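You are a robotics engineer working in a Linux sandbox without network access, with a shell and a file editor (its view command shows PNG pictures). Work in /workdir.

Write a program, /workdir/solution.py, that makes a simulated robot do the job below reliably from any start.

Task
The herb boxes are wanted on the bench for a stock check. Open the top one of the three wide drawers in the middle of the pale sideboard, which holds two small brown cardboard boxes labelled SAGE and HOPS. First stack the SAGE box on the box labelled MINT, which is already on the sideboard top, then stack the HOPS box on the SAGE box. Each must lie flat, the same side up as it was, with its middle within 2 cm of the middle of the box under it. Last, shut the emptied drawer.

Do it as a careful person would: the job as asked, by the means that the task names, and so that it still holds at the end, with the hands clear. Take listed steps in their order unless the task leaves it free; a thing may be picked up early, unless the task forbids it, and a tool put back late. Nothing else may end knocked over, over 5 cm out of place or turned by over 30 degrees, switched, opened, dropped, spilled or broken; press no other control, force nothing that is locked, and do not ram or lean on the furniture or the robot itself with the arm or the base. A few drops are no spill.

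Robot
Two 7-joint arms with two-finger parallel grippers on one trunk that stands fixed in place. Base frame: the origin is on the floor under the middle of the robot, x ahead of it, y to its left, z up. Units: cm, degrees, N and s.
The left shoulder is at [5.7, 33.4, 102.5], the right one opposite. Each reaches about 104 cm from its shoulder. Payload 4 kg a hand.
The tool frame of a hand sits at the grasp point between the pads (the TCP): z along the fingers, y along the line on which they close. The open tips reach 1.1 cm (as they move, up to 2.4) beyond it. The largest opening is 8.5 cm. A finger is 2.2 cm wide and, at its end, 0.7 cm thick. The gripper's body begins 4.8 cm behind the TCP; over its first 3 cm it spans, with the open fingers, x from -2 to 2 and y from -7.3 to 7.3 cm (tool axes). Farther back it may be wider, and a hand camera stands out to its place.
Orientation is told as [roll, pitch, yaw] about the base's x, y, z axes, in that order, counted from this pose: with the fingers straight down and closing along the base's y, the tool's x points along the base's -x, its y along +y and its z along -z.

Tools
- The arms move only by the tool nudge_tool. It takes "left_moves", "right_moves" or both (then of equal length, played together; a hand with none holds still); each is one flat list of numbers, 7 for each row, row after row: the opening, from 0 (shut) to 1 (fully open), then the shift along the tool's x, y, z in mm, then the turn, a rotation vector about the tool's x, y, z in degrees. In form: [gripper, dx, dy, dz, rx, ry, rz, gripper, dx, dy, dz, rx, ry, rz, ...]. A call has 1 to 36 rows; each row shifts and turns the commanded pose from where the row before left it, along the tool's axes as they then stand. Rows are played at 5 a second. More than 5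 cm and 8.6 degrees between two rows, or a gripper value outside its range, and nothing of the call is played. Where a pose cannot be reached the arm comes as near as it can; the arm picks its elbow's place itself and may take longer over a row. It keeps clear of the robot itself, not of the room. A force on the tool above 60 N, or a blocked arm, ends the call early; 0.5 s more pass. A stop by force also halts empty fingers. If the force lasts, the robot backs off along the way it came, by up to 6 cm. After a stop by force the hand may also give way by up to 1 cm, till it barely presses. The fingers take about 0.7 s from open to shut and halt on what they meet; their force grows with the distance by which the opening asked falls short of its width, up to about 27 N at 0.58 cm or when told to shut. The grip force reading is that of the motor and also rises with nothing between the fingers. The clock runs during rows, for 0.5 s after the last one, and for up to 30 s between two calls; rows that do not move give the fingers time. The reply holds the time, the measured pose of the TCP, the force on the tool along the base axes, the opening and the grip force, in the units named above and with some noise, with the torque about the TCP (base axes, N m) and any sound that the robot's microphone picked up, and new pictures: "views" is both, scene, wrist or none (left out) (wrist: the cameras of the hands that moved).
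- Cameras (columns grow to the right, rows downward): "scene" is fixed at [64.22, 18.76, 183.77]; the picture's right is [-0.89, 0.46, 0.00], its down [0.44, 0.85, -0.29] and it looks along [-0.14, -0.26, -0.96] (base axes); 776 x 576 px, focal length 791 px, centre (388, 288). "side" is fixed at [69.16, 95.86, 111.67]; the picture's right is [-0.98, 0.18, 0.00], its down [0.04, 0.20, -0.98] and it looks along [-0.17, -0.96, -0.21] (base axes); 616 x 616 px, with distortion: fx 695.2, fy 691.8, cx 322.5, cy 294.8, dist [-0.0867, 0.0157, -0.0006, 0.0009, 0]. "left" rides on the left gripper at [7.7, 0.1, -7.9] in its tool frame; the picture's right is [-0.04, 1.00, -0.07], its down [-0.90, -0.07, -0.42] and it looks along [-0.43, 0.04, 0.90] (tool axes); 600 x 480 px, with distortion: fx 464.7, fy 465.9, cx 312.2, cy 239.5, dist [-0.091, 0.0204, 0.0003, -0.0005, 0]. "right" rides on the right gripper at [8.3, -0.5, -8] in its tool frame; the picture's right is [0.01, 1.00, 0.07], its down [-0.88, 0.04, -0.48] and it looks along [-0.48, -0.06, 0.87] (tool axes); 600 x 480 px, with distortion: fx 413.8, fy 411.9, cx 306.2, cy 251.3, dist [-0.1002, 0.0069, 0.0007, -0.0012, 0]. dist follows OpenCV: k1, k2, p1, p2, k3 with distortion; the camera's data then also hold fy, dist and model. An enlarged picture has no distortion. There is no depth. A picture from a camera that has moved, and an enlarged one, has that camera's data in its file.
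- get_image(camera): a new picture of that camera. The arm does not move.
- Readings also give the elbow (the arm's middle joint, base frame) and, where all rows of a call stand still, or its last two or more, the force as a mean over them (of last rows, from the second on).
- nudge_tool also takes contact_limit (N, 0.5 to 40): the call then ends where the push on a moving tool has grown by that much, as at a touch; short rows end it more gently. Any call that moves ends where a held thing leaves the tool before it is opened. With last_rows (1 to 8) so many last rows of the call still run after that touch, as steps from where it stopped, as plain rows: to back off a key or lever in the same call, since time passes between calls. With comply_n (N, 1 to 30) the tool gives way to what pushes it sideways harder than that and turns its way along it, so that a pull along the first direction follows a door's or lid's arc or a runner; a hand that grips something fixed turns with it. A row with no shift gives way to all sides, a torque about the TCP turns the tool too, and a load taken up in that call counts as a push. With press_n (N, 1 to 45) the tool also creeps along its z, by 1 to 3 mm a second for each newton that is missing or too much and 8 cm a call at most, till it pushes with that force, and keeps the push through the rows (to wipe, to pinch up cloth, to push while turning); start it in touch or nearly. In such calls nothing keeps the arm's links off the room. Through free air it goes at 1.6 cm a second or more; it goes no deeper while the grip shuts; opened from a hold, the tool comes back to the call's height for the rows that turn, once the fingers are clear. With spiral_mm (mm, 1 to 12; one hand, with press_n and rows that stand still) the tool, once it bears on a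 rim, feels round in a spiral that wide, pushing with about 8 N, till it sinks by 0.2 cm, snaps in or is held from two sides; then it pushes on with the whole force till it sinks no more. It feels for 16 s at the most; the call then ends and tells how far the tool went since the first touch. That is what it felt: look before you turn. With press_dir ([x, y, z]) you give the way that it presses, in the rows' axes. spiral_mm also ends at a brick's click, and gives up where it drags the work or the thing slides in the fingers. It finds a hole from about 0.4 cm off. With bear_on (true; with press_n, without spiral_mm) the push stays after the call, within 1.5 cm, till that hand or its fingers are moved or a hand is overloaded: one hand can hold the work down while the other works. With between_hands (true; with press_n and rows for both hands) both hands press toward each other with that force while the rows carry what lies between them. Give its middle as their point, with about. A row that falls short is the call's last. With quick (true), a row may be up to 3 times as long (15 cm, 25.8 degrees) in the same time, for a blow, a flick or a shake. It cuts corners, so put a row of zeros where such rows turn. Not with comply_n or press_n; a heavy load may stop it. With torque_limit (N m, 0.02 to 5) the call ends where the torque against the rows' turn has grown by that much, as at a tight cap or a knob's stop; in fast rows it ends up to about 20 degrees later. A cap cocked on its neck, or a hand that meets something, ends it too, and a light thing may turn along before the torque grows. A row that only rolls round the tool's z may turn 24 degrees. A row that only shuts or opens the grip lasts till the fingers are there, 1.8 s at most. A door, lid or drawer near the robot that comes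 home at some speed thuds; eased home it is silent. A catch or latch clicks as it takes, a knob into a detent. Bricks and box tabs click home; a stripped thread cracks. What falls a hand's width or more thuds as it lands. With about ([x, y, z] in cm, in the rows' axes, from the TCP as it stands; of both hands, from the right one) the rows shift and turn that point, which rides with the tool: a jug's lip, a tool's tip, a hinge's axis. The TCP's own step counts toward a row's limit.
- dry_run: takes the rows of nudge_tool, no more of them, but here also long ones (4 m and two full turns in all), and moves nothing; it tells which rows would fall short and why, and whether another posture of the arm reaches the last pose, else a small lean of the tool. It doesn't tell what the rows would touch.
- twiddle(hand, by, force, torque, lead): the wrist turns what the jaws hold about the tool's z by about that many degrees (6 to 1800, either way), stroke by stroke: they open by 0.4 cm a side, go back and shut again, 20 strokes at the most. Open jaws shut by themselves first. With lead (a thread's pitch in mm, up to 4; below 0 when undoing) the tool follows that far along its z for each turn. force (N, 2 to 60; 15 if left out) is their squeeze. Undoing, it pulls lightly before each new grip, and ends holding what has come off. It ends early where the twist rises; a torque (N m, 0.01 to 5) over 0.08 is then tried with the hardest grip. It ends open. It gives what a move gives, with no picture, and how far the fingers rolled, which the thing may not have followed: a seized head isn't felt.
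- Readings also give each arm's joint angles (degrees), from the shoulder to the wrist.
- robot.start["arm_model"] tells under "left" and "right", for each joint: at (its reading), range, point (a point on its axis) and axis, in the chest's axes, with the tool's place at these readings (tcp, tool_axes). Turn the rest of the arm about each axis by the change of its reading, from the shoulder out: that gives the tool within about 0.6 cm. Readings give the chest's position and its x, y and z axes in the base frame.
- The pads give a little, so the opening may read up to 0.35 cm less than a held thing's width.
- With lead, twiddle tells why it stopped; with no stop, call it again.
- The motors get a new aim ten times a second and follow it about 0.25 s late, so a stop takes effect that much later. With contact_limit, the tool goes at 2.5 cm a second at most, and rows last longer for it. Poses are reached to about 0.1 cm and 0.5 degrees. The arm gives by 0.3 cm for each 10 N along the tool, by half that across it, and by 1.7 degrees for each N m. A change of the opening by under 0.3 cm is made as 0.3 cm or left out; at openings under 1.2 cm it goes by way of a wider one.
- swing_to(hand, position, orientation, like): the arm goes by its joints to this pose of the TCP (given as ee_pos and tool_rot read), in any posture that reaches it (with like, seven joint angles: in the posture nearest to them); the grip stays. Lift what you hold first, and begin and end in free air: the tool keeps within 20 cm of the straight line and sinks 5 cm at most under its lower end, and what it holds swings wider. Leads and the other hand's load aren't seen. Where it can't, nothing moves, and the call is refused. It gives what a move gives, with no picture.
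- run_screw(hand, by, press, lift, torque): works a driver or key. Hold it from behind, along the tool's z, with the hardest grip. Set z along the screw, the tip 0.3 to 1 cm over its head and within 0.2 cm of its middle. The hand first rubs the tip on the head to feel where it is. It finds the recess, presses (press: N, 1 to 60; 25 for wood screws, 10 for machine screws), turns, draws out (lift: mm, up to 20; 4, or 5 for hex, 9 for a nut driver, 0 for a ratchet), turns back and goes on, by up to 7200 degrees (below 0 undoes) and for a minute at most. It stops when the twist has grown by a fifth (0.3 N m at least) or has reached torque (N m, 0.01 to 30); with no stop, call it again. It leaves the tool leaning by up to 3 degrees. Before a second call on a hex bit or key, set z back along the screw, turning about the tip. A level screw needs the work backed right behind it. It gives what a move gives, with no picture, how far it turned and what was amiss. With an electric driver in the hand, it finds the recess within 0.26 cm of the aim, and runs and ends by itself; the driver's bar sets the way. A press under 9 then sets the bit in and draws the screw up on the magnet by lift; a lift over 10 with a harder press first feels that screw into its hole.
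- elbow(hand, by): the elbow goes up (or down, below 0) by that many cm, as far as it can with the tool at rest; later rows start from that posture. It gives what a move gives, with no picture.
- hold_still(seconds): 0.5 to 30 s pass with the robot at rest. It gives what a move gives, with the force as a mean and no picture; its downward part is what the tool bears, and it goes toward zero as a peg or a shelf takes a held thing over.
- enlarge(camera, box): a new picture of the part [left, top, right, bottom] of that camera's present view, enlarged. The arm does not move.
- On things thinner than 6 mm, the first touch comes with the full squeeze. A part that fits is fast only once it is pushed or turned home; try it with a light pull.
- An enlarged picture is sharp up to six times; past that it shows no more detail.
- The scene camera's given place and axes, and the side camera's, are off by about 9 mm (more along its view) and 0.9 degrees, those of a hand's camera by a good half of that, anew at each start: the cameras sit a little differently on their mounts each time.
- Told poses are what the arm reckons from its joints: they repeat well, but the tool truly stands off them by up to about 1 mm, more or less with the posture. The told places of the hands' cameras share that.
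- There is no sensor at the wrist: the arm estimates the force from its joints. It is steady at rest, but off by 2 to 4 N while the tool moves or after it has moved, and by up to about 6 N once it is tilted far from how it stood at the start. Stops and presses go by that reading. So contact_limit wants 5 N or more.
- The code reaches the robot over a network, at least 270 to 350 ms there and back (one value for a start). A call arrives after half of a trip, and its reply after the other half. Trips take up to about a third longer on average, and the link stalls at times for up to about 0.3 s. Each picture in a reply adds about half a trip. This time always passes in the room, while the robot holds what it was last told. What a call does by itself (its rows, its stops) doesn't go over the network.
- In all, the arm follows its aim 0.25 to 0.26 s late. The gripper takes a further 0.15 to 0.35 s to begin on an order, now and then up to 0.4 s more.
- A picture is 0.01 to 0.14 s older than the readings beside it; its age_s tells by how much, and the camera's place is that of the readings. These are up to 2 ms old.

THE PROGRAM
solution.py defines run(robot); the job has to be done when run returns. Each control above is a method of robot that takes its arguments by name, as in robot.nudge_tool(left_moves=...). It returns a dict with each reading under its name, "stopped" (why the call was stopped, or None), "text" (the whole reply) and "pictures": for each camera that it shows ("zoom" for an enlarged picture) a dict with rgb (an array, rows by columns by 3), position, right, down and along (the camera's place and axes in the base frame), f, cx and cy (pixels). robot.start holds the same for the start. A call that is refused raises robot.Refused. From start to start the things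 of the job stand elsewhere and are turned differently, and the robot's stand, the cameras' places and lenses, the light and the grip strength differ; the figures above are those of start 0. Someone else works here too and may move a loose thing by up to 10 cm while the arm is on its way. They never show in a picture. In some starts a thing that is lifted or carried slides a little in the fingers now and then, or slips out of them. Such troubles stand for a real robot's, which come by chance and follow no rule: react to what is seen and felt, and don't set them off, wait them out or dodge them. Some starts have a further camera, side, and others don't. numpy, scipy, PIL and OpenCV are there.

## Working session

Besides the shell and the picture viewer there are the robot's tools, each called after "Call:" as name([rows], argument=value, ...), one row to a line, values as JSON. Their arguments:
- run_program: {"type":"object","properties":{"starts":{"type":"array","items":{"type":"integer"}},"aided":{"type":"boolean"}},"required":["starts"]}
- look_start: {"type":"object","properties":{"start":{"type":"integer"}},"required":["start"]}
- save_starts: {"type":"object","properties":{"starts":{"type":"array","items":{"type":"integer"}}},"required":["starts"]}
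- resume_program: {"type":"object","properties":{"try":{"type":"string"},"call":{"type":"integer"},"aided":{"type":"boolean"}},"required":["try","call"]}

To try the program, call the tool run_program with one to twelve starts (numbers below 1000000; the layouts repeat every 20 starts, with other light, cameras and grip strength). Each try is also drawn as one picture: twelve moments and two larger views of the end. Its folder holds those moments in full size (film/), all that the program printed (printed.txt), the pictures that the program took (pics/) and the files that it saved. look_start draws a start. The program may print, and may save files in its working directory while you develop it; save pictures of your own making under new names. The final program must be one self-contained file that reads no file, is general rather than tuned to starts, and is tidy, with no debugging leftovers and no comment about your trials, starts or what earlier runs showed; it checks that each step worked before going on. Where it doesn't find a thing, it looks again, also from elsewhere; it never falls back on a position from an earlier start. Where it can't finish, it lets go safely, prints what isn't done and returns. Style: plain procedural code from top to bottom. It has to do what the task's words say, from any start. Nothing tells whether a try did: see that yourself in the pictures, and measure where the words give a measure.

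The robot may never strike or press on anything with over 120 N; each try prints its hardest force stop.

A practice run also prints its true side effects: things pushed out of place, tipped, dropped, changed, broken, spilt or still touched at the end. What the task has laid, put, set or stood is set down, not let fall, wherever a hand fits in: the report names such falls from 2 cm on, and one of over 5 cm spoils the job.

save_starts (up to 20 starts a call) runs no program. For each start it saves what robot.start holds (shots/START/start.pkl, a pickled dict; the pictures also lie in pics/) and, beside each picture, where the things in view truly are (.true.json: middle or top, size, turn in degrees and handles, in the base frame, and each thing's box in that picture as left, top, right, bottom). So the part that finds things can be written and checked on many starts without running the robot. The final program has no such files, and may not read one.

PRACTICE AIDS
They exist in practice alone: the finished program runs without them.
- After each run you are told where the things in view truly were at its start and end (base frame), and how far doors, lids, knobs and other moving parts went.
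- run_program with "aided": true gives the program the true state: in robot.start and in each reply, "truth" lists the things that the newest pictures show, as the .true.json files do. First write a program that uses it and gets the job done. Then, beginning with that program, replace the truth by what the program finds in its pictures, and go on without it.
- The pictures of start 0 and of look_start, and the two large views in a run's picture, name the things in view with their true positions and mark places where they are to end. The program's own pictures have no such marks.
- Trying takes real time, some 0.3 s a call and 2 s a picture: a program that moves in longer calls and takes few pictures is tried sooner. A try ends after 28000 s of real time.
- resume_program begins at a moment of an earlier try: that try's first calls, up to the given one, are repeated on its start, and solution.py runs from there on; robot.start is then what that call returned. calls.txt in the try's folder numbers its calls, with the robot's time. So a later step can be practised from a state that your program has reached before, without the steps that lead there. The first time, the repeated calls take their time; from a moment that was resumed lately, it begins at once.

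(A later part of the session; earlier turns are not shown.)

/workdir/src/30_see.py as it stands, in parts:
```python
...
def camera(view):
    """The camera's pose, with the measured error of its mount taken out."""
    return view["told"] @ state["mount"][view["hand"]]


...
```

Call:
run_program(starts=[0,1,2,3,5,6,7,8,9,10,11,12], aided=true)

```text
start 0: the program ran to its end; ended at 268 s after 95 calls; force stops 0; side effects: none; picture: runs/007_start0/film.png
truly, at the start (base frame, cm): top sideboard drawer middle [85.3, -6.0, 67.3], slid to 0.0 (shut 0.0, open 34.8); dried herb box middle [80.0, -2.1, 87.6], turned -135.0 degrees
truly, at the end (base frame, cm): top sideboard drawer middle [85.3, -6.0, 67.3], slid to -0.0 (shut 0.0, open 34.8); dried herb box middle [80.2, -1.7, 91.6], turned 46.0 degrees; dried herb box middle [80.1, -2.0, 87.6], turned -135.0 degrees; dried herb box middle [80.3, -1.6, 95.6], turned -134.0 degrees; left hot plate heat dial middle [75.4, -28.4, 90.0], turned to 210.0 degrees (shut 210.0, open 0.0); copper pan middle [101.1, 18.8, 89.1], turned 62.0 degrees; hot plate middle [89.4, -40.1, 89.9], turned -91.0 degrees; corks drawer middle [103.6, -0.8, 110.6], slid to 0.0 (shut 0.0, open 12.5); hot plate cord middle [109.1, -15.5, 87.9]
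truly, parts that move: top sideboard drawer slides from 0 (shut) to 348 (open) mm: 0 at the start, 0 to 336.6 on the way, -0 at the end; left hot plate heat dial turns from 210 (shut) to 0 (open) degrees: 210 at the start, 210 to 210 on the way, 210 at the end; corks drawer slides from 0 (shut) to 125 (open) mm: 0 at the start, 0 to 0 on the way, 0 at the end; middle sideboard drawer slides from 0 (shut) to 348 (open) mm: 0 at the start, 0 to 0 on the way, 0 at the end; left sideboard door turns from 0 (shut) to 108 (open) degrees: 0 at the start, 0 to 0 on the way, 0 at the end
Done

start 1: the program ran to its end; ended at 267 s after 94 calls; force stops 0; side effects: none; picture: runs/007_start1/film.png
truly, at the start (base frame, cm): top sideboard drawer middle [66.8, -5.6, 66.9], slid to 5.44 (shut 0.0, open 34.8); dried herb box middle [62.8, 0.5, 62.7], turned -129.0 degrees; dried herb box middle [64.2, -2.0, 87.2], turned -120.0 degrees; dried herb box middle [74.0, -15.5, 62.7], turned 56.0 degrees; left hot plate heat dial middle [63.4, -28.3, 89.5], turned to 210.0 degrees (shut 210.0, open 0.0); right hot plate heat dial middle [64.2, -51.3, 89.5], turned to 210.0 degrees (shut 210.0, open 0.0)
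truly, at the end (base frame, cm): top sideboard drawer middle [72.2, -5.4, 66.9], slid to -0.0 (shut 0.0, open 34.8); dried herb box middle [63.9, -1.8, 91.2], turned -119.0 degrees; dried herb box middle [64.1, -1.9, 87.2], turned -120.0 degrees; dried herb box middle [64.3, -2.0, 95.2], turned -120.0 degrees; left hot plate heat dial middle [63.4, -28.3, 89.5], turned to 210.0 degrees (shut 210.0, open 0.0); hot plate middle [77.9, -39.3, 89.4], turned -88.0 degrees; corks drawer middle [90.2, 0.7, 110.1], slid to 0.0 (shut 0.0, open 12.5); hot plate cord middle [96.5, -13.7, 87.5]
truly, parts that move: top sideboard drawer slides from 0 (shut) to 348 (open) mm: 54.4 at the start, -0 to 330.4 on the way, -0 at the end; left hot plate heat dial turns from 210 (shut) to 0 (open) degrees: 210 at the start, 210 to 210 on the way, 210 at the end; right hot plate heat dial turns from 210 (shut) to 0 (open) degrees: 210 at the start, 210 to 210 on the way, 210 at the end; corks drawer slides from 0 (shut) to 125 (open) mm: 0 at the start, 0 to 0 on the way, 0 at the end; vials drawer slides from 0 (shut) to 125 (open) mm: 0 at the start, 0 to 0 on the way, 0 at the end; caps drawer slides from 0 (shut) to 125 (open) mm: 0 at the start, 0 to 0 on the way, 0 at the end; middle sideboard drawer slides from 0 (shut) to 348 (open) mm: 0 at the start, 0 to 0 on the way, 0 at the end; left sideboard door turns from 0 (shut) to 108 (open) degrees: 0 at the start, 0 to 0 on the way, 0 at the end
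Done

start 2: the program ran to its end; ended at 254 s after 93 calls; force stops 0; side effects: none; picture: runs/007_start2/film.png
truly, at the start (base frame, cm): top sideboard drawer middle [74.9, -0.1, 67.5], slid to 0.0 (shut 0.0, open 34.8); dried herb box middle [65.2, 1.8, 87.8], turned 109.0 degrees; left hot plate heat dial middle [66.0, -22.8, 90.1], turned to 210.0 degrees (shut 210.0, open 0.0); right hot plate heat dial middle [66.7, -45.8, 90.1], turned to 210.0 degrees (shut 210.0, open 0.0)
truly, at the end (base frame, cm): top sideboard drawer middle [74.9, -0.1, 67.5], slid to -0.0 (shut 0.0, open 34.8); dried herb box middle [65.3, 1.8, 91.8], turned 109.0 degrees; dried herb box middle [65.2, 1.8, 87.8], turned 109.0 degrees; dried herb box middle [65.3, 1.8, 95.8], turned 109.0 degrees; left hot plate heat dial middle [66.0, -22.8, 90.1], turned to 210.0 degrees (shut 210.0, open 0.0); copper pan middle [85.2, 27.8, 89.3], turned 105.0 degrees; hot plate middle [80.4, -33.9, 90.0], turned -88.0 degrees; hot plate cord middle [99.1, -8.5, 88.1]
truly, parts that move: top sideboard drawer slides from 0 (shut) to 348 (open) mm: 0 at the start, 0 to 329.9 on the way, -0 at the end; left hot plate heat dial turns from 210 (shut) to 0 (open) degrees: 210 at the start, 210 to 210 on the way, 210 at the end; right hot plate heat dial turns from 210 (shut) to 0 (open) degrees: 210 at the start, 210 to 210 on the way, 210 at the end; corks drawer slides from 0 (shut) to 125 (open) mm: 0 at the start, 0 to 0 on the way, 0 at the end; caps drawer slides from 0 (shut) to 125 (open) mm: 0 at the start, 0 to 0 on the way, 0 at the end; middle sideboard drawer slides from 0 (shut) to 348 (open) mm: 0 at the start, 0 to 0 on the way, 0 at the end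; left sideboard door turns from 0 (shut) to 108 (open) degrees: 0 at the start, 0 to 0 on the way, 0 at the end; right sideboard door turns from 0 (shut) to 108 (open) degrees: 0 at the start, 0 to 0 on the way, 0 at the end
Done

start 3: the program ran to its end; ended at 248 s after 89 calls; force stops 0; side effects: none; picture: runs/007_start3/film.png
truly, at the start (base frame, cm): top sideboard drawer middle [82.5, -4.7, 68.1], slid to 6.64 (shut 0.0, open 34.8); dried herb box middle [87.3, -6.8, 63.9], turned -3.0 degrees; dried herb box middle [85.4, -8.1, 88.4], turned 1.0 degrees; dried herb box middle [96.0, -14.2, 63.9], turned -121.0 degrees; left hot plate heat dial middle [77.1, -26.7, 90.7], turned to 210.0 degrees (shut 210.0, open 0.0)
truly, at the end (base frame, cm): top sideboard drawer middle [89.1, -5.4, 68.1], slid to 0.04 (shut 0.0, open 34.8); dried herb box middle [85.5, -8.0, 92.4], turned 1.0 degrees; dried herb box middle [85.4, -8.1, 88.4], turned 1.0 degrees; dried herb box middle [85.4, -7.7, 96.4], turned -45.0 degrees; left hot plate heat dial middle [77.1, -26.7, 90.7], turned to 210.0 degrees (shut 210.0, open 0.0); copper pan middle [103.4, 20.9, 89.9], turned 68.0 degrees; hot plate middle [89.8, -39.7, 90.6], turned -96.0 degrees; corks drawer middle [107.8, -2.0, 111.3], slid to 0.0 (shut 0.0, open 12.5); hot plate cord middle [111.9, -17.1, 88.7]
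truly, parts that move: top sideboard drawer slides from 0 (shut) to 348 (open) mm: 66.4 at the start, 0.4 to 332 on the way, 0.4 at the end; left hot plate heat dial turns from 210 (shut) to 0 (open) degrees: 210 at the start, 210 to 210 on the way, 210 at the end; corks drawer slides from 0 (shut) to 125 (open) mm: 0 at the start, 0 to 0 on the way, 0 at the end; vials drawer slides from 0 (shut) to 125 (open) mm: 0 at the start, 0 to 0 on the way, 0 at the end; caps drawer slides from 0 (shut) to 125 (open) mm: 0 at the start, 0 to 0 on the way, 0 at the end; right hot plate heat dial turns from 210 (shut) to 0 (open) degrees: 210 at the start, 210 to 210 on the way, 210 at the end; droppers drawer slides from 0 (shut) to 125 (open) mm: 0 at the start, 0 to 0 on the way, 0 at the end; middle sideboard drawer slides from 0 (shut) to 348 (open) mm: 0 at the start, 0 to 0 on the way, 0 at the end
Done

start 5: the program ran to its end; ended at 252 s after 91 calls; force stops 0; side effects: none; picture: runs/007_start5/film.png
truly, at the start (base frame, cm): top sideboard drawer middle [80.9, 11.1, 68.5], slid to 3.61 (shut 0.0, open 34.8); dried herb box middle [80.2, 5.6, 88.8], turned -165.0 degrees; dried herb box middle [91.9, 0.2, 64.3], turned -2.0 degrees
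truly, at the end (base frame, cm): top sideboard drawer middle [84.5, 11.5, 68.5], slid to -0.0 (shut 0.0, open 34.8); dried herb box middle [80.2, 5.5, 92.8], turned 16.0 degrees; dried herb box middle [80.2, 5.5, 88.8], turned -165.0 degrees; dried herb box middle [80.2, 5.6, 96.8], turned 45.0 degrees; left hot plate heat dial middle [77.1, -11.8, 91.1], turned to 210.0 degrees (shut 210.0, open 0.0); right hot plate heat dial middle [79.4, -34.7, 91.1], turned to 210.0 degrees (shut 210.0, open 0.0); hot plate middle [92.3, -21.9, 91.0], turned -84.0 degrees; copper pan middle [97.4, 39.7, 90.3], turned 66.0 degrees; corks drawer middle [102.1, 18.7, 111.7], slid to 0.0 (shut 0.0, open 12.5); hot plate cord middle [109.2, 4.8, 89.1]
truly, parts that move: top sideboard drawer slides from 0 (shut) to 348 (open) mm: 36.1 at the start, -0 to 333.3 on the way, -0 at the end; right hot plate heat dial turns from 210 (shut) to 0 (open) degrees: 210 at the start, 210 to 210 on the way, 210 at the end; left hot plate heat dial turns from 210 (shut) to 0 (open) degrees: 210 at the start, 210 to 210 on the way, 210 at the end; corks drawer slides from 0 (shut) to 125 (open) mm: 0 at the start, 0 to 0 on the way, 0 at the end; vials drawer slides from 0 (shut) to 125 (open) mm: 0 at the start, 0 to 0 on the way, 0 at the end; caps drawer slides from 0 (shut) to 125 (open) mm: 0 at the start, 0 to 0 on the way, 0 at the end; mint drawer slides from 0 (shut) to 125 (open) mm: 0 at the start, 0 to 0 on the way, 0 at the end; droppers drawer slides from 0 (shut) to 125 (open) mm: 0 at the start, 0 to 0 on the way, 0 at the end
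Done

start 6: the program ran to its end; ended at 243 s after 94 calls; force stops 0; side effects: none; picture: runs/007_start6/film.png
truly, at the start (base frame, cm): top sideboard drawer middle [80.3, 5.5, 67.9], slid to 0.0 (shut 0.0, open 34.8); dried herb box middle [73.4, 4.3, 88.2], turned -131.0 degrees; left hot plate heat dial middle [72.8, -17.8, 90.5], turned to 210.0 degrees (shut 210.0, open 0.0)
truly, at the end (base frame, cm): top sideboard drawer middle [80.3, 5.5, 67.9], slid to -0.0 (shut 0.0, open 34.8); dried herb box middle [73.5, 4.2, 92.2], turned 34.0 degrees; dried herb box middle [73.4, 4.3, 88.2], turned -131.0 degrees; dried herb box middle [73.4, 4.2, 96.2], turned 34.0 degrees; left hot plate heat dial middle [72.8, -17.8, 90.5], turned to 210.0 degrees (shut 210.0, open 0.0); right hot plate heat dial middle [74.8, -40.7, 90.5], turned to 210.0 degrees (shut 210.0, open 0.0); hot plate middle [87.8, -27.9, 90.4], turned -85.0 degrees; corks drawer middle [98.0, 12.6, 111.1], slid to 0.0 (shut 0.0, open 12.5); copper pan middle [94.4, 35.0, 89.7], turned 82.0 degrees; hot plate cord middle [105.0, -1.4, 88.5]
truly, parts that move: top sideboard drawer slides from 0 (shut) to 348 (open) mm: 0 at the start, 0 to 334.5 on the way, -0 at the end; left hot plate heat dial turns from 210 (shut) to 0 (open) degrees: 210 at the start, 210 to 210 on the way, 210 at the end; right hot plate heat dial turns from 210 (shut) to 0 (open) degrees: 210 at the start, 210 to 210 on the way, 210 at the end; corks drawer slides from 0 (shut) to 125 (open) mm: 0 at the start, 0 to 0 on the way, 0 at the end; vials drawer slides from 0 (shut) to 125 (open) mm: 0 at the start, 0 to 0 on the way, 0 at the end; caps drawer slides from 0 (shut) to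 125 (open) mm: 0 at the start, 0 to 0 on the way, 0 at the end; mint drawer slides from 0 (shut) to 125 (open) mm: 0 at the start, 0 to 0 on the way, 0 at the end; middle sideboard drawer slides from 0 (shut) to 348 (open) mm: 0 at the start, 0 to 0 on the way, 0 at the end
Done

start 7: the program ran to its end; ended at 116 s after 38 calls; force stops 0; side effects: none; picture: runs/007_start7/film.png
truly, at the start (base frame, cm): top sideboard drawer middle [73.9, 2.9, 68.4], slid to 5.11 (shut 0.0, open 34.8); dried herb box middle [67.7, 6.6, 88.7], turned -58.0 degrees; dried herb box middle [86.2, -0.2, 64.2], turned 109.0 degrees; left hot plate heat dial middle [68.4, -19.4, 91.0], turned to 210.0 degrees (shut 210.0, open 0.0)
truly, at the end (base frame, cm): top sideboard drawer middle [45.5, 4.2, 68.4], slid to 33.48 (shut 0.0, open 34.8); dried herb box middle [60.5, 13.2, 64.2], turned -68.0 degrees; dried herb box middle [67.7, 6.6, 88.7], turned -58.0 degrees; dried herb box middle [57.9, 1.1, 64.2], turned 109.0 degrees; right hot plate heat dial middle [67.3, -42.4, 91.0], turned to 210.0 degrees (shut 210.0, open 0.0); left hot plate heat dial middle [68.4, -19.4, 91.0], turned to 210.0 degrees (shut 210.0, open 0.0); hot plate middle [81.9, -31.6, 90.9], turned -93.0 degrees
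truly, parts that move: top sideboard drawer slides from 0 (shut) to 348 (open) mm: 51.1 at the start, 51.1 to 334.8 on the way, 334.8 at the end; left hot plate heat dial turns from 210 (shut) to 0 (open) degrees: 210 at the start, 210 to 210 on the way, 210 at the end; right hot plate heat dial turns from 210 (shut) to 0 (open) degrees: 210 at the start, 210 to 210 on the way, 210 at the end; corks drawer slides from 0 (shut) to 125 (open) mm: 0 at the start, 0 to 0 on the way, 0 at the end; vials drawer slides from 0 (shut) to 125 (open) mm: 0 at the start, 0 to 0 on the way, 0 at the end; caps drawer slides from 0 (shut) to 125 (open) mm: 0 at the start, 0 to 0 on the way, 0 at the end; droppers drawer slides from 0 (shut) to 125 (open) mm: 0 at the start, 0 to 0 on the way, 0 at the end; middle sideboard drawer slides from 0 (shut) to 348 (open) mm: 0 at the start, 0 to 0 on the way, 0 at the end
Not done: no plan

start 8: the program ran to its end; ended at 76 s after 22 calls; force stops 0; side effects: none; picture: runs/007_start8/film.png
truly, at the start (base frame, cm): top sideboard drawer middle [68.1, -12.7, 67.4], slid to 4.26 (shut 0.0, open 34.8); dried herb box middle [73.2, -8.6, 63.3], turned -173.0 degrees; dried herb box middle [63.3, -15.1, 87.7], turned -177.0 degrees; dried herb box middle [74.0, -18.3, 63.3], turned -22.0 degrees; left hot plate heat dial middle [61.8, -35.0, 90.1], turned to 210.0 degrees (shut 210.0, open 0.0); right hot plate heat dial middle [60.8, -58.0, 90.1], turned to 210.0 degrees (shut 210.0, open 0.0); hot plate middle [75.4, -47.1, 90.0], turned -93.0 degrees
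truly, at the end (base frame, cm): top sideboard drawer middle [52.7, -12.1, 67.4], slid to 19.65 (shut 0.0, open 34.8); dried herb box middle [57.8, -7.9, 63.3], turned -173.0 degrees; dried herb box middle [63.3, -15.1, 87.7], turned -177.0 degrees; dried herb box middle [58.7, -17.6, 63.3], turned -22.0 degrees; left hot plate heat dial middle [61.8, -35.0, 90.1], turned to 210.0 degrees (shut 210.0, open 0.0)
truly, parts that move: top sideboard drawer slides from 0 (shut) to 348 (open) mm: 42.6 at the start, 42.6 to 196.5 on the way, 196.5 at the end; left hot plate heat dial turns from 210 (shut) to 0 (open) degrees: 210 at the start, 210 to 210 on the way, 210 at the end; right hot plate heat dial turns from 210 (shut) to 0 (open) degrees: 210 at the start, 210 to 210 on the way, 210 at the end; corks drawer slides from 0 (shut) to 125 (open) mm: 0 at the start, 0 to 0 on the way, 0 at the end; caps drawer slides from 0 (shut) to 125 (open) mm: 0 at the start, 0 to 0 on the way, 0 at the end; middle sideboard drawer slides from 0 (shut) to 348 (open) mm: 0 at the start, 0 to 0 on the way, 0 at the end
Not done: the drawer's knob was lost from sight

start 9: the program ran to its end; ended at 235 s after 92 calls; force stops 0; side effects: none; picture: runs/007_start9/film.png
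truly, at the start (base frame, cm): top sideboard drawer middle [69.0, -2.3, 68.6], slid to 3.44 (shut 0.0, open 34.8); dried herb box middle [68.9, 4.2, 64.5], turned 137.0 degrees; dried herb box middle [69.4, 1.9, 88.9], turned -81.0 degrees; dried herb box middle [73.8, -10.5, 64.5], turned -124.0 degrees; left hot plate heat dial middle [60.6, -24.1, 91.3], turned to 210.0 degrees (shut 210.0, open 0.0); right hot plate heat dial middle [58.2, -47.0, 91.3], turned to 210.0 degrees (shut 210.0, open 0.0); hot plate middle [73.4, -37.0, 91.2], turned -96.0 degrees
truly, at the end (base frame, cm): top sideboard drawer middle [39.9, 0.7, 68.6], slid to 32.75 (shut 0.0, open 34.8); dried herb box middle [69.4, 2.0, 92.9], turned 99.0 degrees; dried herb box middle [69.4, 1.9, 88.9], turned -81.0 degrees; dried herb box middle [69.3, 2.0, 96.9], turned -82.0 degrees; left hot plate heat dial middle [60.6, -24.1, 91.3], turned to 210.0 degrees (shut 210.0, open 0.0)
truly, parts that move: top sideboard drawer slides from 0 (shut) to 348 (open) mm: 34.4 at the start, 34.4 to 327.5 on the way, 327.5 at the end; left hot plate heat dial turns from 210 (shut) to 0 (open) degrees: 210 at the start, 210 to 210 on the way, 210 at the end; right hot plate heat dial turns from 210 (shut) to 0 (open) degrees: 210 at the start, 210 to 210 on the way, 210 at the end; corks drawer slides from 0 (shut) to 125 (open) mm: 0 at the start, 0 to 0 on the way, 0 at the end; vials drawer slides from 0 (shut) to 125 (open) mm: 0 at the start, 0 to 0 on the way, 0 at the end; caps drawer slides from 0 (shut) to 125 (open) mm: 0 at the start, 0 to 0 on the way, 0 at the end; droppers drawer slides from 0 (shut) to 125 (open) mm: 0 at the start, 0 to 0 on the way, 0 at the end; mint drawer slides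 from 0 (shut) to 125 (open) mm: 0 at the start, 0 to 0 on the way, 0 at the end
Not done: the drawer did not go home

start 10: the program ran to its end; ended at 277 s after 107 calls; force stops 0; side effects: none; picture: runs/007_start10/film.png
truly, at the start (base frame, cm): top sideboard drawer middle [68.9, 0.8, 68.0], slid to 5.0 (shut 0.0, open 34.8); dried herb box middle [74.9, 9.9, 63.8], turned -165.0 degrees; dried herb box middle [67.7, 1.2, 88.3], turned 58.0 degrees; dried herb box middle [72.8, -9.9, 63.8], turned -82.0 degrees; left hot plate heat dial middle [62.4, -21.2, 90.6], turned to 210.0 degrees (shut 210.0, open 0.0); right hot plate heat dial middle [60.4, -44.1, 90.6], turned to 210.0 degrees (shut 210.0, open 0.0); hot plate middle [75.5, -33.9, 90.5], turned -95.0 degrees
truly, at the end (base frame, cm): top sideboard drawer middle [40.5, 3.2, 68.0], slid to 33.51 (shut 0.0, open 34.8); dried herb box middle [67.8, 1.1, 92.3], turned 59.0 degrees; dried herb box middle [67.7, 1.2, 88.3], turned 58.0 degrees; dried herb box middle [67.8, 0.9, 96.3], turned -91.0 degrees; right hot plate heat dial middle [60.4, -44.1, 90.6], turned to 210.0 degrees (shut 210.0, open 0.0); left hot plate heat dial middle [62.4, -21.2, 90.6], turned to 210.0 degrees (shut 210.0, open 0.0); hot plate middle [75.5, -33.9, 90.5], turned -95.0 degrees
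truly, parts that move: top sideboard drawer slides from 0 (shut) to 348 (open) mm: 50 at the start, 50 to 335.1 on the way, 335.1 at the end; left hot plate heat dial turns from 210 (shut) to 0 (open) degrees: 210 at the start, 210 to 210 on the way, 210 at the end; right hot plate heat dial turns from 210 (shut) to 0 (open) degrees: 210 at the start, 210 to 210 on the way, 210 at the end; corks drawer slides from 0 (shut) to 125 (open) mm: 0 at the start, 0 to 0 on the way, 0 at the end; vials drawer slides from 0 (shut) to 125 (open) mm: 0 at the start, 0 to 0 on the way, 0 at the end; caps drawer slides from 0 (shut) to 125 (open) mm: 0 at the start, 0 to 0 on the way, 0 at the end; droppers drawer slides from 0 (shut) to 125 (open) mm: 0 at the start, 0 to 0 on the way, 0 at the end; mint drawer slides from 0 (shut) to 125 (open) mm: 0 at the start, 0 to 0 on the way, 0 at the end
Not done: the drawer did not go home

start 11: the program ran to its end; ended at 402 s after 140 calls; force stops 0; side effects: none; picture: runs/007_start11/film.png
truly, at the start (base frame, cm): top sideboard drawer middle [76.3, -0.3, 67.5], slid to 0.0 (shut 0.0, open 34.8); dried herb box middle [71.5, 8.7, 87.8], turned -180.0 degrees; left hot plate heat dial middle [64.6, -21.8, 90.1], turned to 210.0 degrees (shut 210.0, open 0.0)
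truly, at the end (base frame, cm): top sideboard drawer middle [76.3, -0.3, 67.5], slid to -0.0 (shut 0.0, open 34.8); dried herb box middle [71.3, 8.7, 91.8], turned 1.0 degrees; dried herb box middle [71.4, 9.0, 87.8], turned -180.0 degrees; dried herb box middle [71.3, 8.6, 95.8], turned -179.0 degrees; left hot plate heat dial middle [64.6, -21.8, 90.1], turned to 210.0 degrees (shut 210.0, open 0.0); right hot plate heat dial middle [62.4, -44.7, 90.1], turned to 210.0 degrees (shut 210.0, open 0.0); hot plate middle [77.6, -34.6, 90.0], turned -95.0 degrees; corks drawer middle [94.9, 3.4, 110.7], slid to 0.0 (shut 0.0, open 12.5); hot plate cord middle [99.3, -11.6, 88.1]; copper pan middle [92.1, 29.6, 89.3], turned 114.0 degrees
truly, parts that move: top sideboard drawer slides from 0 (shut) to 348 (open) mm: 0 at the start, 0 to 338.2 on the way, -0 at the end; left hot plate heat dial turns from 210 (shut) to 0 (open) degrees: 210 at the start, 210 to 210 on the way, 210 at the end; right hot plate heat dial turns from 210 (shut) to 0 (open) degrees: 210 at the start, 210 to 210 on the way, 210 at the end; corks drawer slides from 0 (shut) to 125 (open) mm: 0 at the start, 0 to 0 on the way, 0 at the end; vials drawer slides from 0 (shut) to 125 (open) mm: 0 at the start, 0 to 0 on the way, 0 at the end; mint drawer slides from 0 (shut) to 125 (open) mm: 0 at the start, 0 to 0 on the way, 0 at the end; middle sideboard drawer slides from 0 (shut) to 348 (open) mm: 0 at the start, 0 to 0 on the way, 0 at the end; left sideboard door turns from 0 (shut) to 108 (open) degrees: 0 at the start, 0 to 0 on the way, 0 at the end
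Done

start 12: the program ran to its end; ended at 208 s after 76 calls; force stops 0; side effects: none; picture: runs/007_start12/film.png
truly, at the start (base frame, cm): top sideboard drawer middle [75.7, 0.2, 68.5], slid to 6.41 (shut 0.0, open 34.8); dried herb box middle [83.2, 8.1, 64.4], turned 152.0 degrees; dried herb box middle [77.9, 1.1, 88.8], turned -4.0 degrees; dried herb box middle [87.3, -7.9, 64.4], turned 135.0 degrees; left hot plate heat dial middle [72.8, -22.3, 91.1], turned to 210.0 degrees (shut 210.0, open 0.0)
truly, at the end (base frame, cm): top sideboard drawer middle [49.4, -0.1, 68.5], slid to 32.7 (shut 0.0, open 34.8); dried herb box middle [57.0, 7.7, 64.4], turned 152.0 degrees; dried herb box middle [77.9, 1.1, 88.8], turned -4.0 degrees; dried herb box middle [61.1, -8.3, 64.4], turned 135.0 degrees; right hot plate heat dial middle [73.2, -45.3, 91.1], turned to 210.0 degrees (shut 210.0, open 0.0); left hot plate heat dial middle [72.8, -22.3, 91.1], turned to 210.0 degrees (shut 210.0, open 0.0); hot plate middle [87.1, -33.6, 91.1], turned -89.0 degrees
truly, parts that move: top sideboard drawer slides from 0 (shut) to 348 (open) mm: 64.1 at the start, 64.1 to 327 on the way, 327 at the end; left hot plate heat dial turns from 210 (shut) to 0 (open) degrees: 210 at the start, 210 to 210 on the way, 210 at the end; right hot plate heat dial turns from 210 (shut) to 0 (open) degrees: 210 at the start, 210 to 210 on the way, 210 at the end; corks drawer slides from 0 (shut) to 125 (open) mm: 0 at the start, 0 to 0 on the way, 0 at the end; vials drawer slides from 0 (shut) to 125 (open) mm: 0 at the start, 0 to 0 on the way, 0 at the end; caps drawer slides from 0 (shut) to 125 (open) mm: 0 at the start, 0 to 0 on the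 way, 0 at the end; droppers drawer slides from 0 (shut) to 125 (open) mm: 0 at the start, 0 to 0 on the way, 0 at the end; tins drawer slides from 0 (shut) to 125 (open) mm: 0 at the start, 0 to 0 on the way, 0 at the end
Not done: the drawer did not come open
```

```bash
cd /workdir && cat > dev/brief.sh <<'E'
# brief.sh run from to : compact log
sed -e 's/stack_boxes>//; s/open_drawer>//; s/ nudge_tool//; s/ swing_to//; s/ get_image//; s/(.like.*$//; s/np.float64//g; s/{.camera.: .\([a-z]*\).[^}]*}/\1/' runs/$1/log.txt | awk -v a=${2:-0} -v b=${3:-9999} '/^[0-9]/{n=$1} n>=a&&n<=b' | tr -s ' ' | cut -c1-${4:-230}
E
grep -h -E "STOP|heard|LOST" runs/007*/log.txt | grep -v "force on the tool changed" | cut -c1-260; echo; grep -H grip_gently runs/007*/log.txt | awk '{print $1,$(NF-10),$(NF-9),$(NF-8),$(NF-7)}' | head -0; grep -H grip_gently runs/007*/log.txt | sed -E 's/runs.007_(start[0-9]+).* w ([0-9.]+) ([0-9.]+) q.*/\1 \2 \3/' | awk '$3>0.6' | tr '\n' ';'; echo; bash dev/brief.sh 007_start12 24 45 200
```

```text
90 shut_drawer>glide nudge_tool right {'contact_limit': 12} t 258.2 [67.99, -5.95, 80.1] [-0.5, -38.9, -0.1] F [-22.2, -6.3, 0.4] w 0.0 16.8 q [40 50 12 94 74 13 75]   {'heard': 'click'}
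47 stack_boxes>pick_up>glide nudge_tool left  t 134.5 [46.83, 10.05, 81.92] [0.0, -14.7, 105.3] F [0.1, 0.5, 0.3] w 7.05 0.1 q [35 44  0 88 11 60 33]  ('STOP', 'stopped in row 6 (left hand): the held thing left the tool; the commanded pose is now the ') {'hear
   # LOST
47 stack_boxes>pick_up>glide nudge_tool left  t 138.9 [43.01, 9.88, 92.19] [-0.1, -14.9, 66.4] F [1.7, 0.4, 1.0] w 7.05 0.1 q [40 28 -3 96 18 62 62]  ('STOP', 'stopped in row 13 (left hand): the held thing left the tool; the commanded pose is now the') {'heard
   # LOST
83 stack_boxes>pick_up>glide nudge_tool left  t 240.6 [51.62, -0.63, 70.14] [-0.1, -15.2, 48.5] F [0.4, 0.2, 0.7] w 5.04 0.0 q [46 59  2 80 20 43 72]  ('STOP', 'stopped in row 6 (left hand): the held thing left the tool; the commanded pose is now the ') {'stop
   # LOST
98 stack_boxes>pick_up>glide nudge_tool left  t 283.0 [50.95, -1.35, 70.1] [-0.1, 14.8, -130.8] F [2.5, -0.9, 1.3] w 5.04 0.0 q [  47   59    4   80   17   43 -107]  ('STOP', 'stopped in row 7 (left hand): the held thing left the tool; the commanded pose is no
   # LOST
135 shut_drawer>glide nudge_tool left {'contact_limit': 12} t 390.7 [58.98, 0.86, 80.46] [0.2, -38.6, -5.4] F [-19.1, 1.9, 1.1] w 0.0 32.2 q [ 60  48  27 106  99   4  41]   {'heard': 'click'}
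24 open_drawer>pull_knob>glide nudge_tool left {'comply_n': 12} t 84.8 [50.49, -0.29, 71.72] [-0.2, -39.2, 0.5] F [-2.8, -2.0, -2.0] w 0.0 21.7 q [ 51  56  -3 112 111  35  20]  ('STOP', 'stopped in row 8 (left hand): the held thing left the tool; the commanded
34 open_drawer>pull_knob>glide nudge_tool left {'comply_n': 12} t 110.2 [47.07, -0.26, 71.67] [-0.3, -39.5, 0.8] F [-2.6, -2.3, -2.0] w 0.0 20.8 q [ 54  55  -4 115 111  38  16]  ('STOP', 'stopped in row 9 (left hand): the held thing left the tool; the commande
44 open_drawer>pull_knob>glide nudge_tool left {'comply_n': 12} t 135.3 [43.09, -0.49, 71.77] [-0.2, -39.7, 0.6] F [-1.3, -2.9, -2.2] w 0.0 15.9 q [ 59  55  -4 119 109  40  11]  ('STOP', 'stopped in row 9 (left hand): the held thing left the tool; the commande
84 shut_drawer>glide nudge_tool right {'contact_limit': 12} t 238.6 [71.92, -3.0, 80.96] [-0.1, -38.9, -6.3] F [-18.7, 3.4, 0.6] w 0.0 20.4 q [38 54  6 80 54 25 92]   {'heard': 'click'}
86 shut_drawer>glide nudge_tool left {'contact_limit': 12} t 241.6 [67.29, 9.38, 81.23] [0.2, -38.7, 5.5] F [-27.6, -2.6, 1.4] w 0.0 29.0 q [40 48 14 97 70 13 75]   {'heard': 'click'}

start0 5.32 11.7;start0 5.32 11.0;start1 5.85 1.3;start1 5.62 19.2;start1 5.97 4.0;start1 5.77 27.6;start10 7.36 8.6;start10 7.32 10.3;start10 5.36 10.1;start11 7.32 9.5;start11 7.32 9.3;start11 5.37 10.3;start11 5.37 10.3;start11 5.37 10.2;start2 5.37 10.9;start2 7.31 9.1;start3 5.37 8.1;start3 7.33 7.8;start5 5.48 15.9;start5 7.33 9.2;start6 5.36 7.9;start6 7.32 7.7;start9 5.36 11.8;start9 7.28 11.3;
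24 pull_knob>glide left {'comply_n': 12} t 84.8 [50.49, -0.29, 71.72] [-0.2, -39.2, 0.5] F [-2.8, -2.0, -2.0] w 0.0 21.7 q [ 51 56 -3 112 111 35 20] ('STOP', 'stopped in row 8 (left hand): the held th
25 pull_knob>grip left t 87.1 [50.64, -0.21, 71.81] [-0.1, -39.4, 0.6] F [-1.8, -1.6, -3.0] w 8.51 0.0 q [ 51 56 -2 112 111 35 20] 
26 pull_knob>glide left t 89.4 [48.12, -0.22, 82.9] [-0.2, -39.3, 0.6] F [-1.9, -1.3, -2.3] w 8.51 0.1 q [ 53 39 -4 115 89 34 43] 
27 see_opening>travel>glide left t 91.3 [48.08, -0.27, 95.84] [-0.2, -39.3, 0.6] F [-0.8, -1.2, -1.0] w 8.51 0.1 q [ 47 25 -12 108 63 43 76] 
28 see_opening>travel>swing left t 95.0 [48.61, -0.21, 91.87] [-2.2, -7.8, 16.0] F [-1.1, -3.6, -2.0] w 8.51 0.0 q [ 39 33 -2 85 8 55 119] 
29 see_opening>find_knob>look left [9.4, ([80.2, 8.0, 64.4], 152.0, 0), ([77.9, 1.1, 88.8], -4.0, 0), ([84.3, -7.9, 64.4], 135.0, 0)]
 # knob 14.355682366849104 [9.6] [0.06 0.02] 0.9039758451709703
30 pull_knob>travel>swing left t 101.1 [47.5, -0.22, 81.17] [-0.1, -40.2, 1.0] F [-1.4, -1.8, -2.1] w 8.51 0.1 q [ 56 42 -1 116 93 34 36] 
31 pull_knob>glide left t 102.7 [52.71, -0.21, 74.97] [-0.1, -40.2, 1.0] F [-1.3, -3.1, -2.6] w 8.51 0.0 q [ 52 52 0 110 105 32 28] 
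32 pull_knob>feel_way>glide left {'contact_limit': 10} t 105.4 [55.23, -0.08, 71.96] [-0.2, -40.2, 1.1] F [-0.3, -0.2, -0.2] w 8.51 0.1 q [ 49 57 0 106 110 31 25] 
33 pull_knob>grip left t 107.7 [55.21, -0.06, 71.95] [-0.1, -40.2, 1.1] F [-1.6, 1.9, -0.5] w 3.39 25.7 q [ 49 57 0 106 110 31 25] 
34 pull_knob>glide left {'comply_n': 12} t 110.2 [47.07, -0.26, 71.67] [-0.3, -39.5, 0.8] F [-2.6, -2.3, -2.0] w 0.0 20.8 q [ 54 55 -4 115 111 38 16] ('STOP', 'stopped in row 9 (left hand): the held t
35 pull_knob>grip left t 112.5 [47.15, -0.17, 71.78] [-0.3, -39.5, 0.9] F [-1.6, -2.0, -1.1] w 8.51 0.0 q [ 54 55 -4 115 111 38 16] 
36 pull_knob>glide left t 114.5 [44.57, -0.21, 82.81] [-0.3, -39.5, 0.9] F [-3.9, -1.1, -1.2] w 8.51 0.0 q [ 56 38 -6 118 89 37 38] 
37 see_opening>travel>glide left t 116.5 [44.53, -0.26, 95.78] [-0.3, -39.5, 0.9] F [-3.1, -1.1, -3.2] w 8.51 0.1 q [ 50 23 -13 112 63 45 71] 
38 see_opening>travel>swing left t 120.3 [45.19, -0.23, 91.79] [-2.1, -7.7, 16.1] F [-0.3, -4.8, -0.7] w 8.51 0.0 q [ 42 30 -2 91 8 53 116] 
39 see_opening>find_knob>look left [13.01, ([76.7, 8.0, 64.4], 152.0, 0), ([77.9, 1.1, 88.8], -4.0, 0), ([80.7, -8.0, 64.4], 135.0, 0)]
 # knob 17.774823801147903 [13.31] [-0.06 -0.02] 0.8913084999385359
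40 pull_knob>travel>swing left t 126.2 [43.81, -0.34, 81.15] [0.3, -40.0, 1.0] F [-1.0, -1.8, -0.8] w 8.51 0.0 q [ 61 41 -2 119 91 36 33] 
41 pull_knob>glide left t 127.8 [48.99, -0.14, 74.94] [0.0, -39.9, 0.9] F [-1.7, -1.7, 0.3] w 8.51 0.1 q [ 55 51 0 114 105 33 23] 
42 pull_knob>feel_way>glide left {'contact_limit': 10} t 130.5 [51.49, -0.18, 71.94] [0.0, -39.9, 0.9] F [-3.8, -3.0, -0.8] w 8.51 0.1 q [ 53 56 0 111 110 33 20] 
43 pull_knob>grip left t 132.7 [51.47, -0.13, 71.99] [0.0, -40.0, 0.9] F [-4.1, -1.2, -0.3] w 3.39 26.6 q [ 53 56 0 111 110 33 20] 
44 pull_knob>glide left {'comply_n': 12} t 135.3 [43.09, -0.49, 71.77] [-0.2, -39.7, 0.6] F [-1.3, -2.9, -2.2] w 0.0 15.9 q [ 59 55 -4 119 109 40 11] ('STOP', 'stopped in row 9 (left hand): the held t
45 pull_knob>grip left t 137.5 [43.11, -0.45, 71.77] [-0.1, -39.7, 0.7] F [-1.3, -2.8, -2.2] w 8.51 0.0 q [ 59 55 -4 119 109 40 11] 
```

```bash
cd /workdir && bash dev/brief.sh 007_start11 38 130 200 | grep -E "#|look" | cut -c1-200 | head -60; echo; bash dev/brief.sh 007_start10 38 130 200 | grep -E "# (stock|plan)|look " | cut -c1-200
```

```text
38 take_stock>look_closely enlarge right [33.82, ([40.5, 13.2, 63.3], 156.0, 0), ([71.5, 8.7, 87.8], -180.0, 0), ([52.8, 0.5, 63.3], -132.0, 0)]
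 # track MINT right [71.21, 8.47, 88.14, -0.08, 0.13, -179.43] [ 0.03 0.21 -0.08 0.99]
 # stock {'HOPS': '[52.64, 0.52, 63.56, 0.0, 0.0, -131.61]', 'SAGE': '[40.24, 13.16, 63.56, 0.0, 0.0, 156.57]', 'MINT': '[71.32, 8.63, 87.96, 0.0, 0.0, -179.43]'}
 # plan SAGE ((8.21), (7.5), 8.5, '[40.24, 13.16, 64.26, -180.0, 15.0, -113.43]', 'held', '[0.18, 0.0, 0.68, -165.0, 0.0, 90.0]', 'goal', '[71.32, 8.63, 91.96, 0.0, 0.0, 120.57]')
41 pick_up>look left [33.82, ([40.5, 13.2, 63.3], 156.0, 0), ([71.5, 8.7, 87.8], -180.0, 0)]
 # track SAGE left [40.38, 13.17, 63.54, 0.19, 0.4, 156.58] [0.03 0.99 0.15 0.16]
 # LOST
48 pick_up>look left [33.82, ([43.4, 13.0, 63.3], 164.0, 0), ([71.5, 8.7, 87.8], -180.0, 0), ([52.8, 0.5, 63.3], -132.0, 0)]
51 take_stock>look left [33.82, ([43.4, 13.0, 63.3], 164.0, 0), ([71.5, 8.7, 87.8], -180.0, 0), ([52.8, 0.5, 63.3], -132.0, 0)]
52 take_stock>look_closely enlarge right [33.82, ([43.4, 13.0, 63.3], 164.0, 0), ([71.5, 8.7, 87.8], -180.0, 0), ([52.8, 0.5, 63.3], -132.0, 0)]
 # track MINT right [71.19, 8.45, 88.15, -0.08, 0.08, -179.39] [ 0.02 0.21 -0.08 0.99]
 # stock {'HOPS': '[52.65, 0.52, 63.56, 0.0, 0.0, -131.57]', 'SAGE': '[43.18, 12.98, 63.56, 0.0, 0.0, 163.98]', 'MINT': '[71.31, 8.62, 87.96, 0.0, 0.0, -179.39]'}
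 # plan SAGE ((3.77), (7.5), 8.5, '[43.07, 12.6, 64.66, -180.0, -45.0, 73.98]', 'held', '[-0.49, 0.0, 1.06, -135.0, -0.0, -90.0]', 'goal', '[71.31, 8.62, 91.96, 0.0, 0.0, 0.61]')
55 pick_up>look left [33.82, ([43.4, 13.0, 63.3], 164.0, 0), ([71.5, 8.7, 87.8], -180.0, 0), ([52.8, 0.5, 63.3], -132.0, 0)]
 # track SAGE left [43.42, 12.9, 63.49, -2.0, 0.98, 163.82] [0.15 0.93 0.18 0.22]
62 put_down>look left [33.82, ([41.9, 7.8, 94.7], 164.0, 0), ([71.5, 8.7, 87.8], -180.0, 0)]
63 put_down>look_closely enlarge right [33.82, ([41.9, 7.9, 94.7], 164.0, 0), ([71.5, 8.7, 87.8], -180.0, 0)]
 # track MINT right [71.22, 8.48, 88.12, -0.12, 0.12, -179.42] [ 0.02 0.21 -0.09 0.99]
65 put_down>look left [33.82, ([71.3, 8.5, 93.7], 1.0, 7), ([71.5, 8.7, 87.8], -180.0, 0), ([52.8, 0.5, 63.3], -132.0, 0)]
 # track SAGE left [71.7, 8.57, 93.61, -9.56, -13.79, 1.87] [0.4 0.86 0.12 0.08]
 # expected [71.31, 8.66, 94.9, -0.0, -0.07, 0.67]
66 put_down>look_closely enlarge right [33.82, ([71.3, 8.5, 93.7], 1.0, 7), ([71.5, 8.7, 87.8], -180.0, 0), ([52.8, 0.5, 63.3], -132.0, 0)]
73 take_stock>look left [33.82, ([71.3, 8.7, 91.8], 1.0, 0), ([71.4, 9.0, 87.8], -180.0, 0), ([52.8, 0.5, 63.3], -132.0, 0)]
74 take_stock>look_closely enlarge right [33.82, ([71.3, 8.7, 91.8], 1.0, 0), ([71.4, 9.0, 87.8], -180.0, 0), ([52.8, 0.5, 63.3], -132.0, 0)]
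 # track SAGE right [71.13, 8.51, 92.05, 0.25, -0.4, 1.24] [0.02 0.99 0.16 0.18]
 # stock {'HOPS': '[52.67, 0.54, 63.56, 0.0, 0.0, -131.51]', 'SAGE': '[71.19, 8.6, 91.96, -0.0, 0.0, 1.24]', 'MINT': '[71.31, 8.62, 87.96, 0.0, 0.0, -179.39]'}
 # plan HOPS ((0.14), (5.5), (8.1), '[52.67, 0.54, 64.26, 180.0, 15.0, -131.51]', 'held', '[0.18, 0.0, 0.68, 180.0, 15.0, -0.0]', 'goal', '[71.19, 8.6, 95.96, 0.0, 0.0, -178.76]')
78 pick_up>look left [33.82, ([71.3, 8.7, 91.8], 1.0, 0), ([71.4, 9.0, 87.8], -180.0, 0), ([52.8, 0.5, 63.3], -132.0, 0)]
 # track HOPS left [52.7, 0.44, 63.58, 0.48, -0.54, -131.59] [ 0.02 0.19 0.99 -0.1 ]
 # LOST
84 pick_up>look left [33.82, ([71.3, 8.7, 91.8], 1.0, 0), ([71.4, 9.0, 87.8], -180.0, 0), ([52.1, -0.1, 63.3], -131.0, 0)]
88 take_stock>look left [33.82, ([71.3, 8.7, 91.8], 1.0, 0), ([71.4, 9.0, 87.8], -180.0, 0), ([52.1, -0.1, 63.3], -131.0, 0)]
89 take_stock>look_closely enlarge right [33.82, ([71.3, 8.7, 91.8], 1.0, 0), ([71.4, 9.0, 87.8], -180.0, 0), ([52.1, -0.1, 63.3], -131.0, 0)]
 # track SAGE right [71.02, 8.36, 92.16, 0.18, -0.24, 1.42] [0.03 0.99 0.16 0.19]
 # stock {'HOPS': '[52.0, -0.08, 63.56, 0.0, 0.0, -130.95]', 'SAGE': '[71.16, 8.56, 91.96, -0.0, 0.0, 1.42]', 'MINT': '[71.31, 8.62, 87.96, 0.0, 0.0, -179.39]'}
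 # plan HOPS ((0.14), (5.5), (8.1), '[52.0, -0.08, 64.26, 180.0, -15.0, 49.05]', 'held', '[-0.18, -0.0, 0.68, -180.0, 15.0, -180.0]', 'goal', '[71.16, 8.56, 95.96, 0.0, 0.0, -178.58]')
93 pick_up>look left [33.82, ([71.3, 8.7, 91.8], 1.0, 0), ([71.4, 9.0, 87.8], -180.0, 0), ([52.1, -0.1, 63.3], -131.0, 0)]
 # track HOPS left [52.11, -0.19, 63.56, -0.65, 0.22, -130.98] [ 0.02 0.17 0.99 -0.12]
 # LOST
99 pick_up>look left [33.82, ([71.3, 8.7, 91.8], 1.0, 0), ([71.4, 9.0, 87.8], -180.0, 0), ([51.3, -0.7, 63.3], -131.0, 0)]
103 take_stock>look left [33.82, ([71.3, 8.7, 91.8], 1.0, 0), ([71.4, 9.0, 87.8], -180.0, 0), ([51.3, -0.7, 63.3], -131.0, 0)]
104 take_stock>look_closely enlarge right [33.82, ([71.3, 8.7, 91.8], 1.0, 0), ([71.4, 9.0, 87.8], -180.0, 0), ([51.3, -0.7, 63.3], -131.0, 0)]
 # track SAGE right [71.09, 8.45, 92.1, 0.19, -0.37, 1.24] [0.02 0.99 0.15 0.19]
 # stock {'HOPS': '[51.09, -0.65, 63.56, 0.0, 0.0, -130.63]', 'SAGE': '[71.18, 8.58, 91.96, -0.0, 0.0, 1.24]', 'MINT': '[71.31, 8.62, 87.96, 0.0, 0.0, -179.39]'}
 # plan HOPS ((0.14), (5.5), (8.1), '[51.09, -0.65, 64.26, 180.0, -15.0, 49.37]', 'held', '[-0.18, 0.0, 0.68, 180.0, 15.0, 180.0]', 'goal', '[71.18, 8.58, 95.96, 0.0, 0.0, -178.76]')
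108 pick_up>look left [33.82, ([71.3, 8.7, 91.8], 1.0, 0), ([71.4, 9.0, 87.8], -180.0, 0), ([51.3, -0.7, 63.3], -131.0, 0)]
 # track HOPS left [51.21, -0.76, 63.59, -0.92, 0.25, -130.47] [ 0.02 0.17 0.99 -0.12]
115 put_down>look left [33.82, ([71.3, 8.7, 91.8], 1.0, 0), ([71.4, 9.0, 87.8], -180.0, 0), ([49.7, -0.9, 98.7], -131.0, 0)]
116 put_down>look_closely enlarge right [33.82, ([71.3, 8.7, 91.8], 1.0, 0), ([71.4, 9.0, 87.8], -180.0, 0), ([49.7, -0.9, 98.7], -131.0, 0)]
 # track SAGE right [71.11, 8.48, 92.07, 0.21, -0.42, 1.18] [0.02 0.99 0.15 0.19]
118 put_down>look left [33.82, ([71.3, 8.7, 91.8], 1.0, 0), ([71.4, 9.0, 87.8], -180.0, 0), ([71.2, 8.6, 98.7], -179.0, 0)]
 # track HOPS left [70.89, 8.34, 98.62, 5.15, -2.68, -176.57] [ 0.55 0.24 0.78 -0.06]
 # expected [71.14, 8.63, 98.99, 0.1, 0.0, -178.53]
119 put_down>look_closely enlarge right [33.82, ([71.3, 8.7, 91.8], 1.0, 0), ([71.4, 9.0, 87.8], -180.0, 0), ([71.2, 8.6, 98.7], -179.0, 0)]
126 take_stock>look left [33.82, ([71.3, 8.7, 91.8], 1.0, 0), ([71.4, 9.0, 87.8], -180.0, 0), ([71.3, 8.6, 95.8], -179.0, 0)]
127 take_stock>look_closely enlarge right [33.82, ([71.3, 8.7, 91.8], 1.0, 0), ([71.4, 9.0, 87.8], -180.0, 0), ([71.3, 8.6, 95.8], -179.0, 0)]
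 # track HOPS right [70.9, 8.23, 96.19, -0.05, 0.09, -178.13] [ 0.03 0.18 0.99 -0.11]
 # stock {'HOPS': '[71.06, 8.47, 95.96, 0.0, 0.0, -178.13]', 'SAGE': '[71.18, 8.58, 91.96, -0.0, 0.0, 1.24]', 'MINT': '[71.31, 8.62, 87.96, 0.0, 0.0, -179.39]'}
129 shut_drawer>see_opening>find_knob>look left [33.82, ([71.3, 8.7, 91.8], 1.0, 0), ([71.4, 9.0, 87.8], -180.0, 0), ([71.3, 8.6, 95.8], -179.0, 0)]
 # knob 33.774431349532485 [33.75] [0.43 0.18] 0.6897644534043603

 # stock {'SAGE': '[46.51, 12.27, 64.03, 0.0, 0.0, -164.63]', 'HOPS': '[44.41, -7.42, 64.03, 0.0, 0.0, -82.01]', 'MINT': '[67.68, 1.22, 88.43, 0.0, 0.0, 58.5]'}
 # plan SAGE ((2.64), (7.5), 8.5, '[46.51, 12.27, 64.73, 180.0, 15.0, -74.63]', 'held', '[0.18, -0.0, 0.68, -165.0, 0.0, 90.0]', 'goal', '[67.68, 1.22, 92.43, 0.0, 0.0, 58.5]')
41 pick_up>look left [33.51, ([46.5, 12.3, 63.8], -165.0, 0), ([67.7, 1.2, 88.3], 58.0, 0), ([44.4, -7.5, 63.8], -82.0, 0)]
48 pick_up>look left [33.51, ([46.7, 10.4, 63.8], -165.0, 0), ([67.7, 1.2, 88.3], 58.0, 0), ([44.4, -7.5, 63.8], -82.0, 0)]
51 take_stock>look left [33.51, ([46.7, 10.4, 63.8], -165.0, 0), ([67.7, 1.2, 88.3], 58.0, 0), ([44.4, -7.5, 63.8], -82.0, 0)]
 # stock {'SAGE': '[46.73, 10.29, 64.03, 0.0, 0.0, -164.79]', 'HOPS': '[44.44, -7.46, 64.03, 0.0, 0.0, -82.08]', 'MINT': '[67.68, 1.24, 88.43, 0.0, 0.0, 58.51]'}
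 # plan SAGE ((2.64), (7.5), 8.5, '[46.73, 10.29, 64.73, 180.0, 15.0, -74.79]', 'held', '[0.18, 0.0, 0.68, -165.0, 0.0, 90.0]', 'goal', '[67.68, 1.24, 92.43, 0.0, 0.0, 58.51]')
55 pick_up>look left [33.51, ([46.7, 10.4, 63.8], -165.0, 0), ([67.7, 1.2, 88.3], 58.0, 0), ([44.4, -7.5, 63.8], -82.0, 0)]
62 put_down>look left [33.51, ([47.0, 7.6, 95.2], -165.0, 0), ([67.7, 1.2, 88.3], 58.0, 0), ([44.4, -7.5, 63.8], -82.0, 0)]
65 put_down>look left [33.51, ([67.8, 1.1, 95.2], 59.0, 0), ([67.7, 1.2, 88.3], 58.0, 0), ([44.4, -7.5, 63.8], -82.0, 0)]
71 take_stock>look left [33.51, ([67.8, 1.1, 92.3], 59.0, 0), ([67.7, 1.2, 88.3], 58.0, 0), ([44.4, -7.5, 63.8], -82.0, 0)]
 # stock {'HOPS': '[44.48, -7.48, 64.03, 0.0, 0.0, -82.06]', 'SAGE': '[67.75, 1.1, 92.43, 0.0, 0.0, 58.69]', 'MINT': '[67.68, 1.24, 88.43, 0.0, 0.0, 58.51]'}
 # plan HOPS ((2.72), (5.5), (8.1), '[44.43, -7.13, 65.33, 180.0, 30.0, 97.94]', 'held', '[0.35, -0.0, 1.31, -180.0, -30.0, -180.0]', 'goal', '[67.75, 1.1, 96.43, 0.0, 0.0, -91.31]')
76 pick_up>look left [33.51, ([67.8, 1.1, 92.3], 59.0, 0), ([67.7, 1.2, 88.3], 58.0, 0), ([44.4, -7.5, 63.8], -82.0, 0)]
83 put_down>look left [33.51, ([67.8, 1.1, 92.3], 59.0, 0), ([67.7, 1.2, 88.3], 58.0, 0), ([44.2, -3.3, 99.2], -82.0, 0)]
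86 put_down>look left [33.51, ([67.8, 1.1, 92.3], 59.0, 0), ([67.7, 1.2, 88.3], 58.0, 0), ([67.8, 0.9, 99.2], -91.0, 0)]
93 take_stock>look left [33.51, ([67.8, 1.1, 92.3], 59.0, 0), ([67.7, 1.2, 88.3], 58.0, 0), ([67.8, 0.9, 96.3], -91.0, 0)]
 # stock {'HOPS': '[67.71, 0.88, 96.43, 0.0, 0.0, -91.17]', 'SAGE': '[67.75, 1.1, 92.43, 0.0, 0.0, 58.69]', 'MINT': '[67.68, 1.24, 88.43, 0.0, 0.0, 58.51]'}
96 shut_drawer>see_opening>find_knob>look left [33.51, ([67.8, 1.1, 92.3], 59.0, 0), ([67.7, 1.2, 88.3], 58.0, 0), ([67.8, 0.9, 96.3], -91.0, 0)]
99 shut_drawer>see_opening>find_knob>look left [33.51, ([67.8, 1.1, 92.3], 59.0, 0), ([67.7, 1.2, 88.3], 58.0, 0), ([67.8, 0.9, 96.3], -91.0, 0)]
100 shut_drawer>see_opening>find_knob>look left [33.51, ([67.8, 1.1, 92.3], 59.0, 0), ([67.7, 1.2, 88.3], 58.0, 0), ([67.8, 0.9, 96.3], -91.0, 0)]
103 shut_drawer>see_opening>find_knob>look left [33.51, ([67.8, 1.1, 92.3], 59.0, 0), ([67.7, 1.2, 88.3], 58.0, 0), ([67.8, 0.9, 96.3], -91.0, 0)]
104 shut_drawer>see_opening>find_knob>look left [33.51, ([67.8, 1.1, 92.3], 59.0, 0), ([67.7, 1.2, 88.3], 58.0, 0), ([67.8, 0.9, 96.3], -91.0, 0)]
107 shut_drawer>see_opening>find_knob>look left [33.51, ([67.8, 1.1, 92.3], 59.0, 0), ([67.7, 1.2, 88.3], 58.0, 0), ([67.8, 0.9, 96.3], -91.0, 0)]
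```

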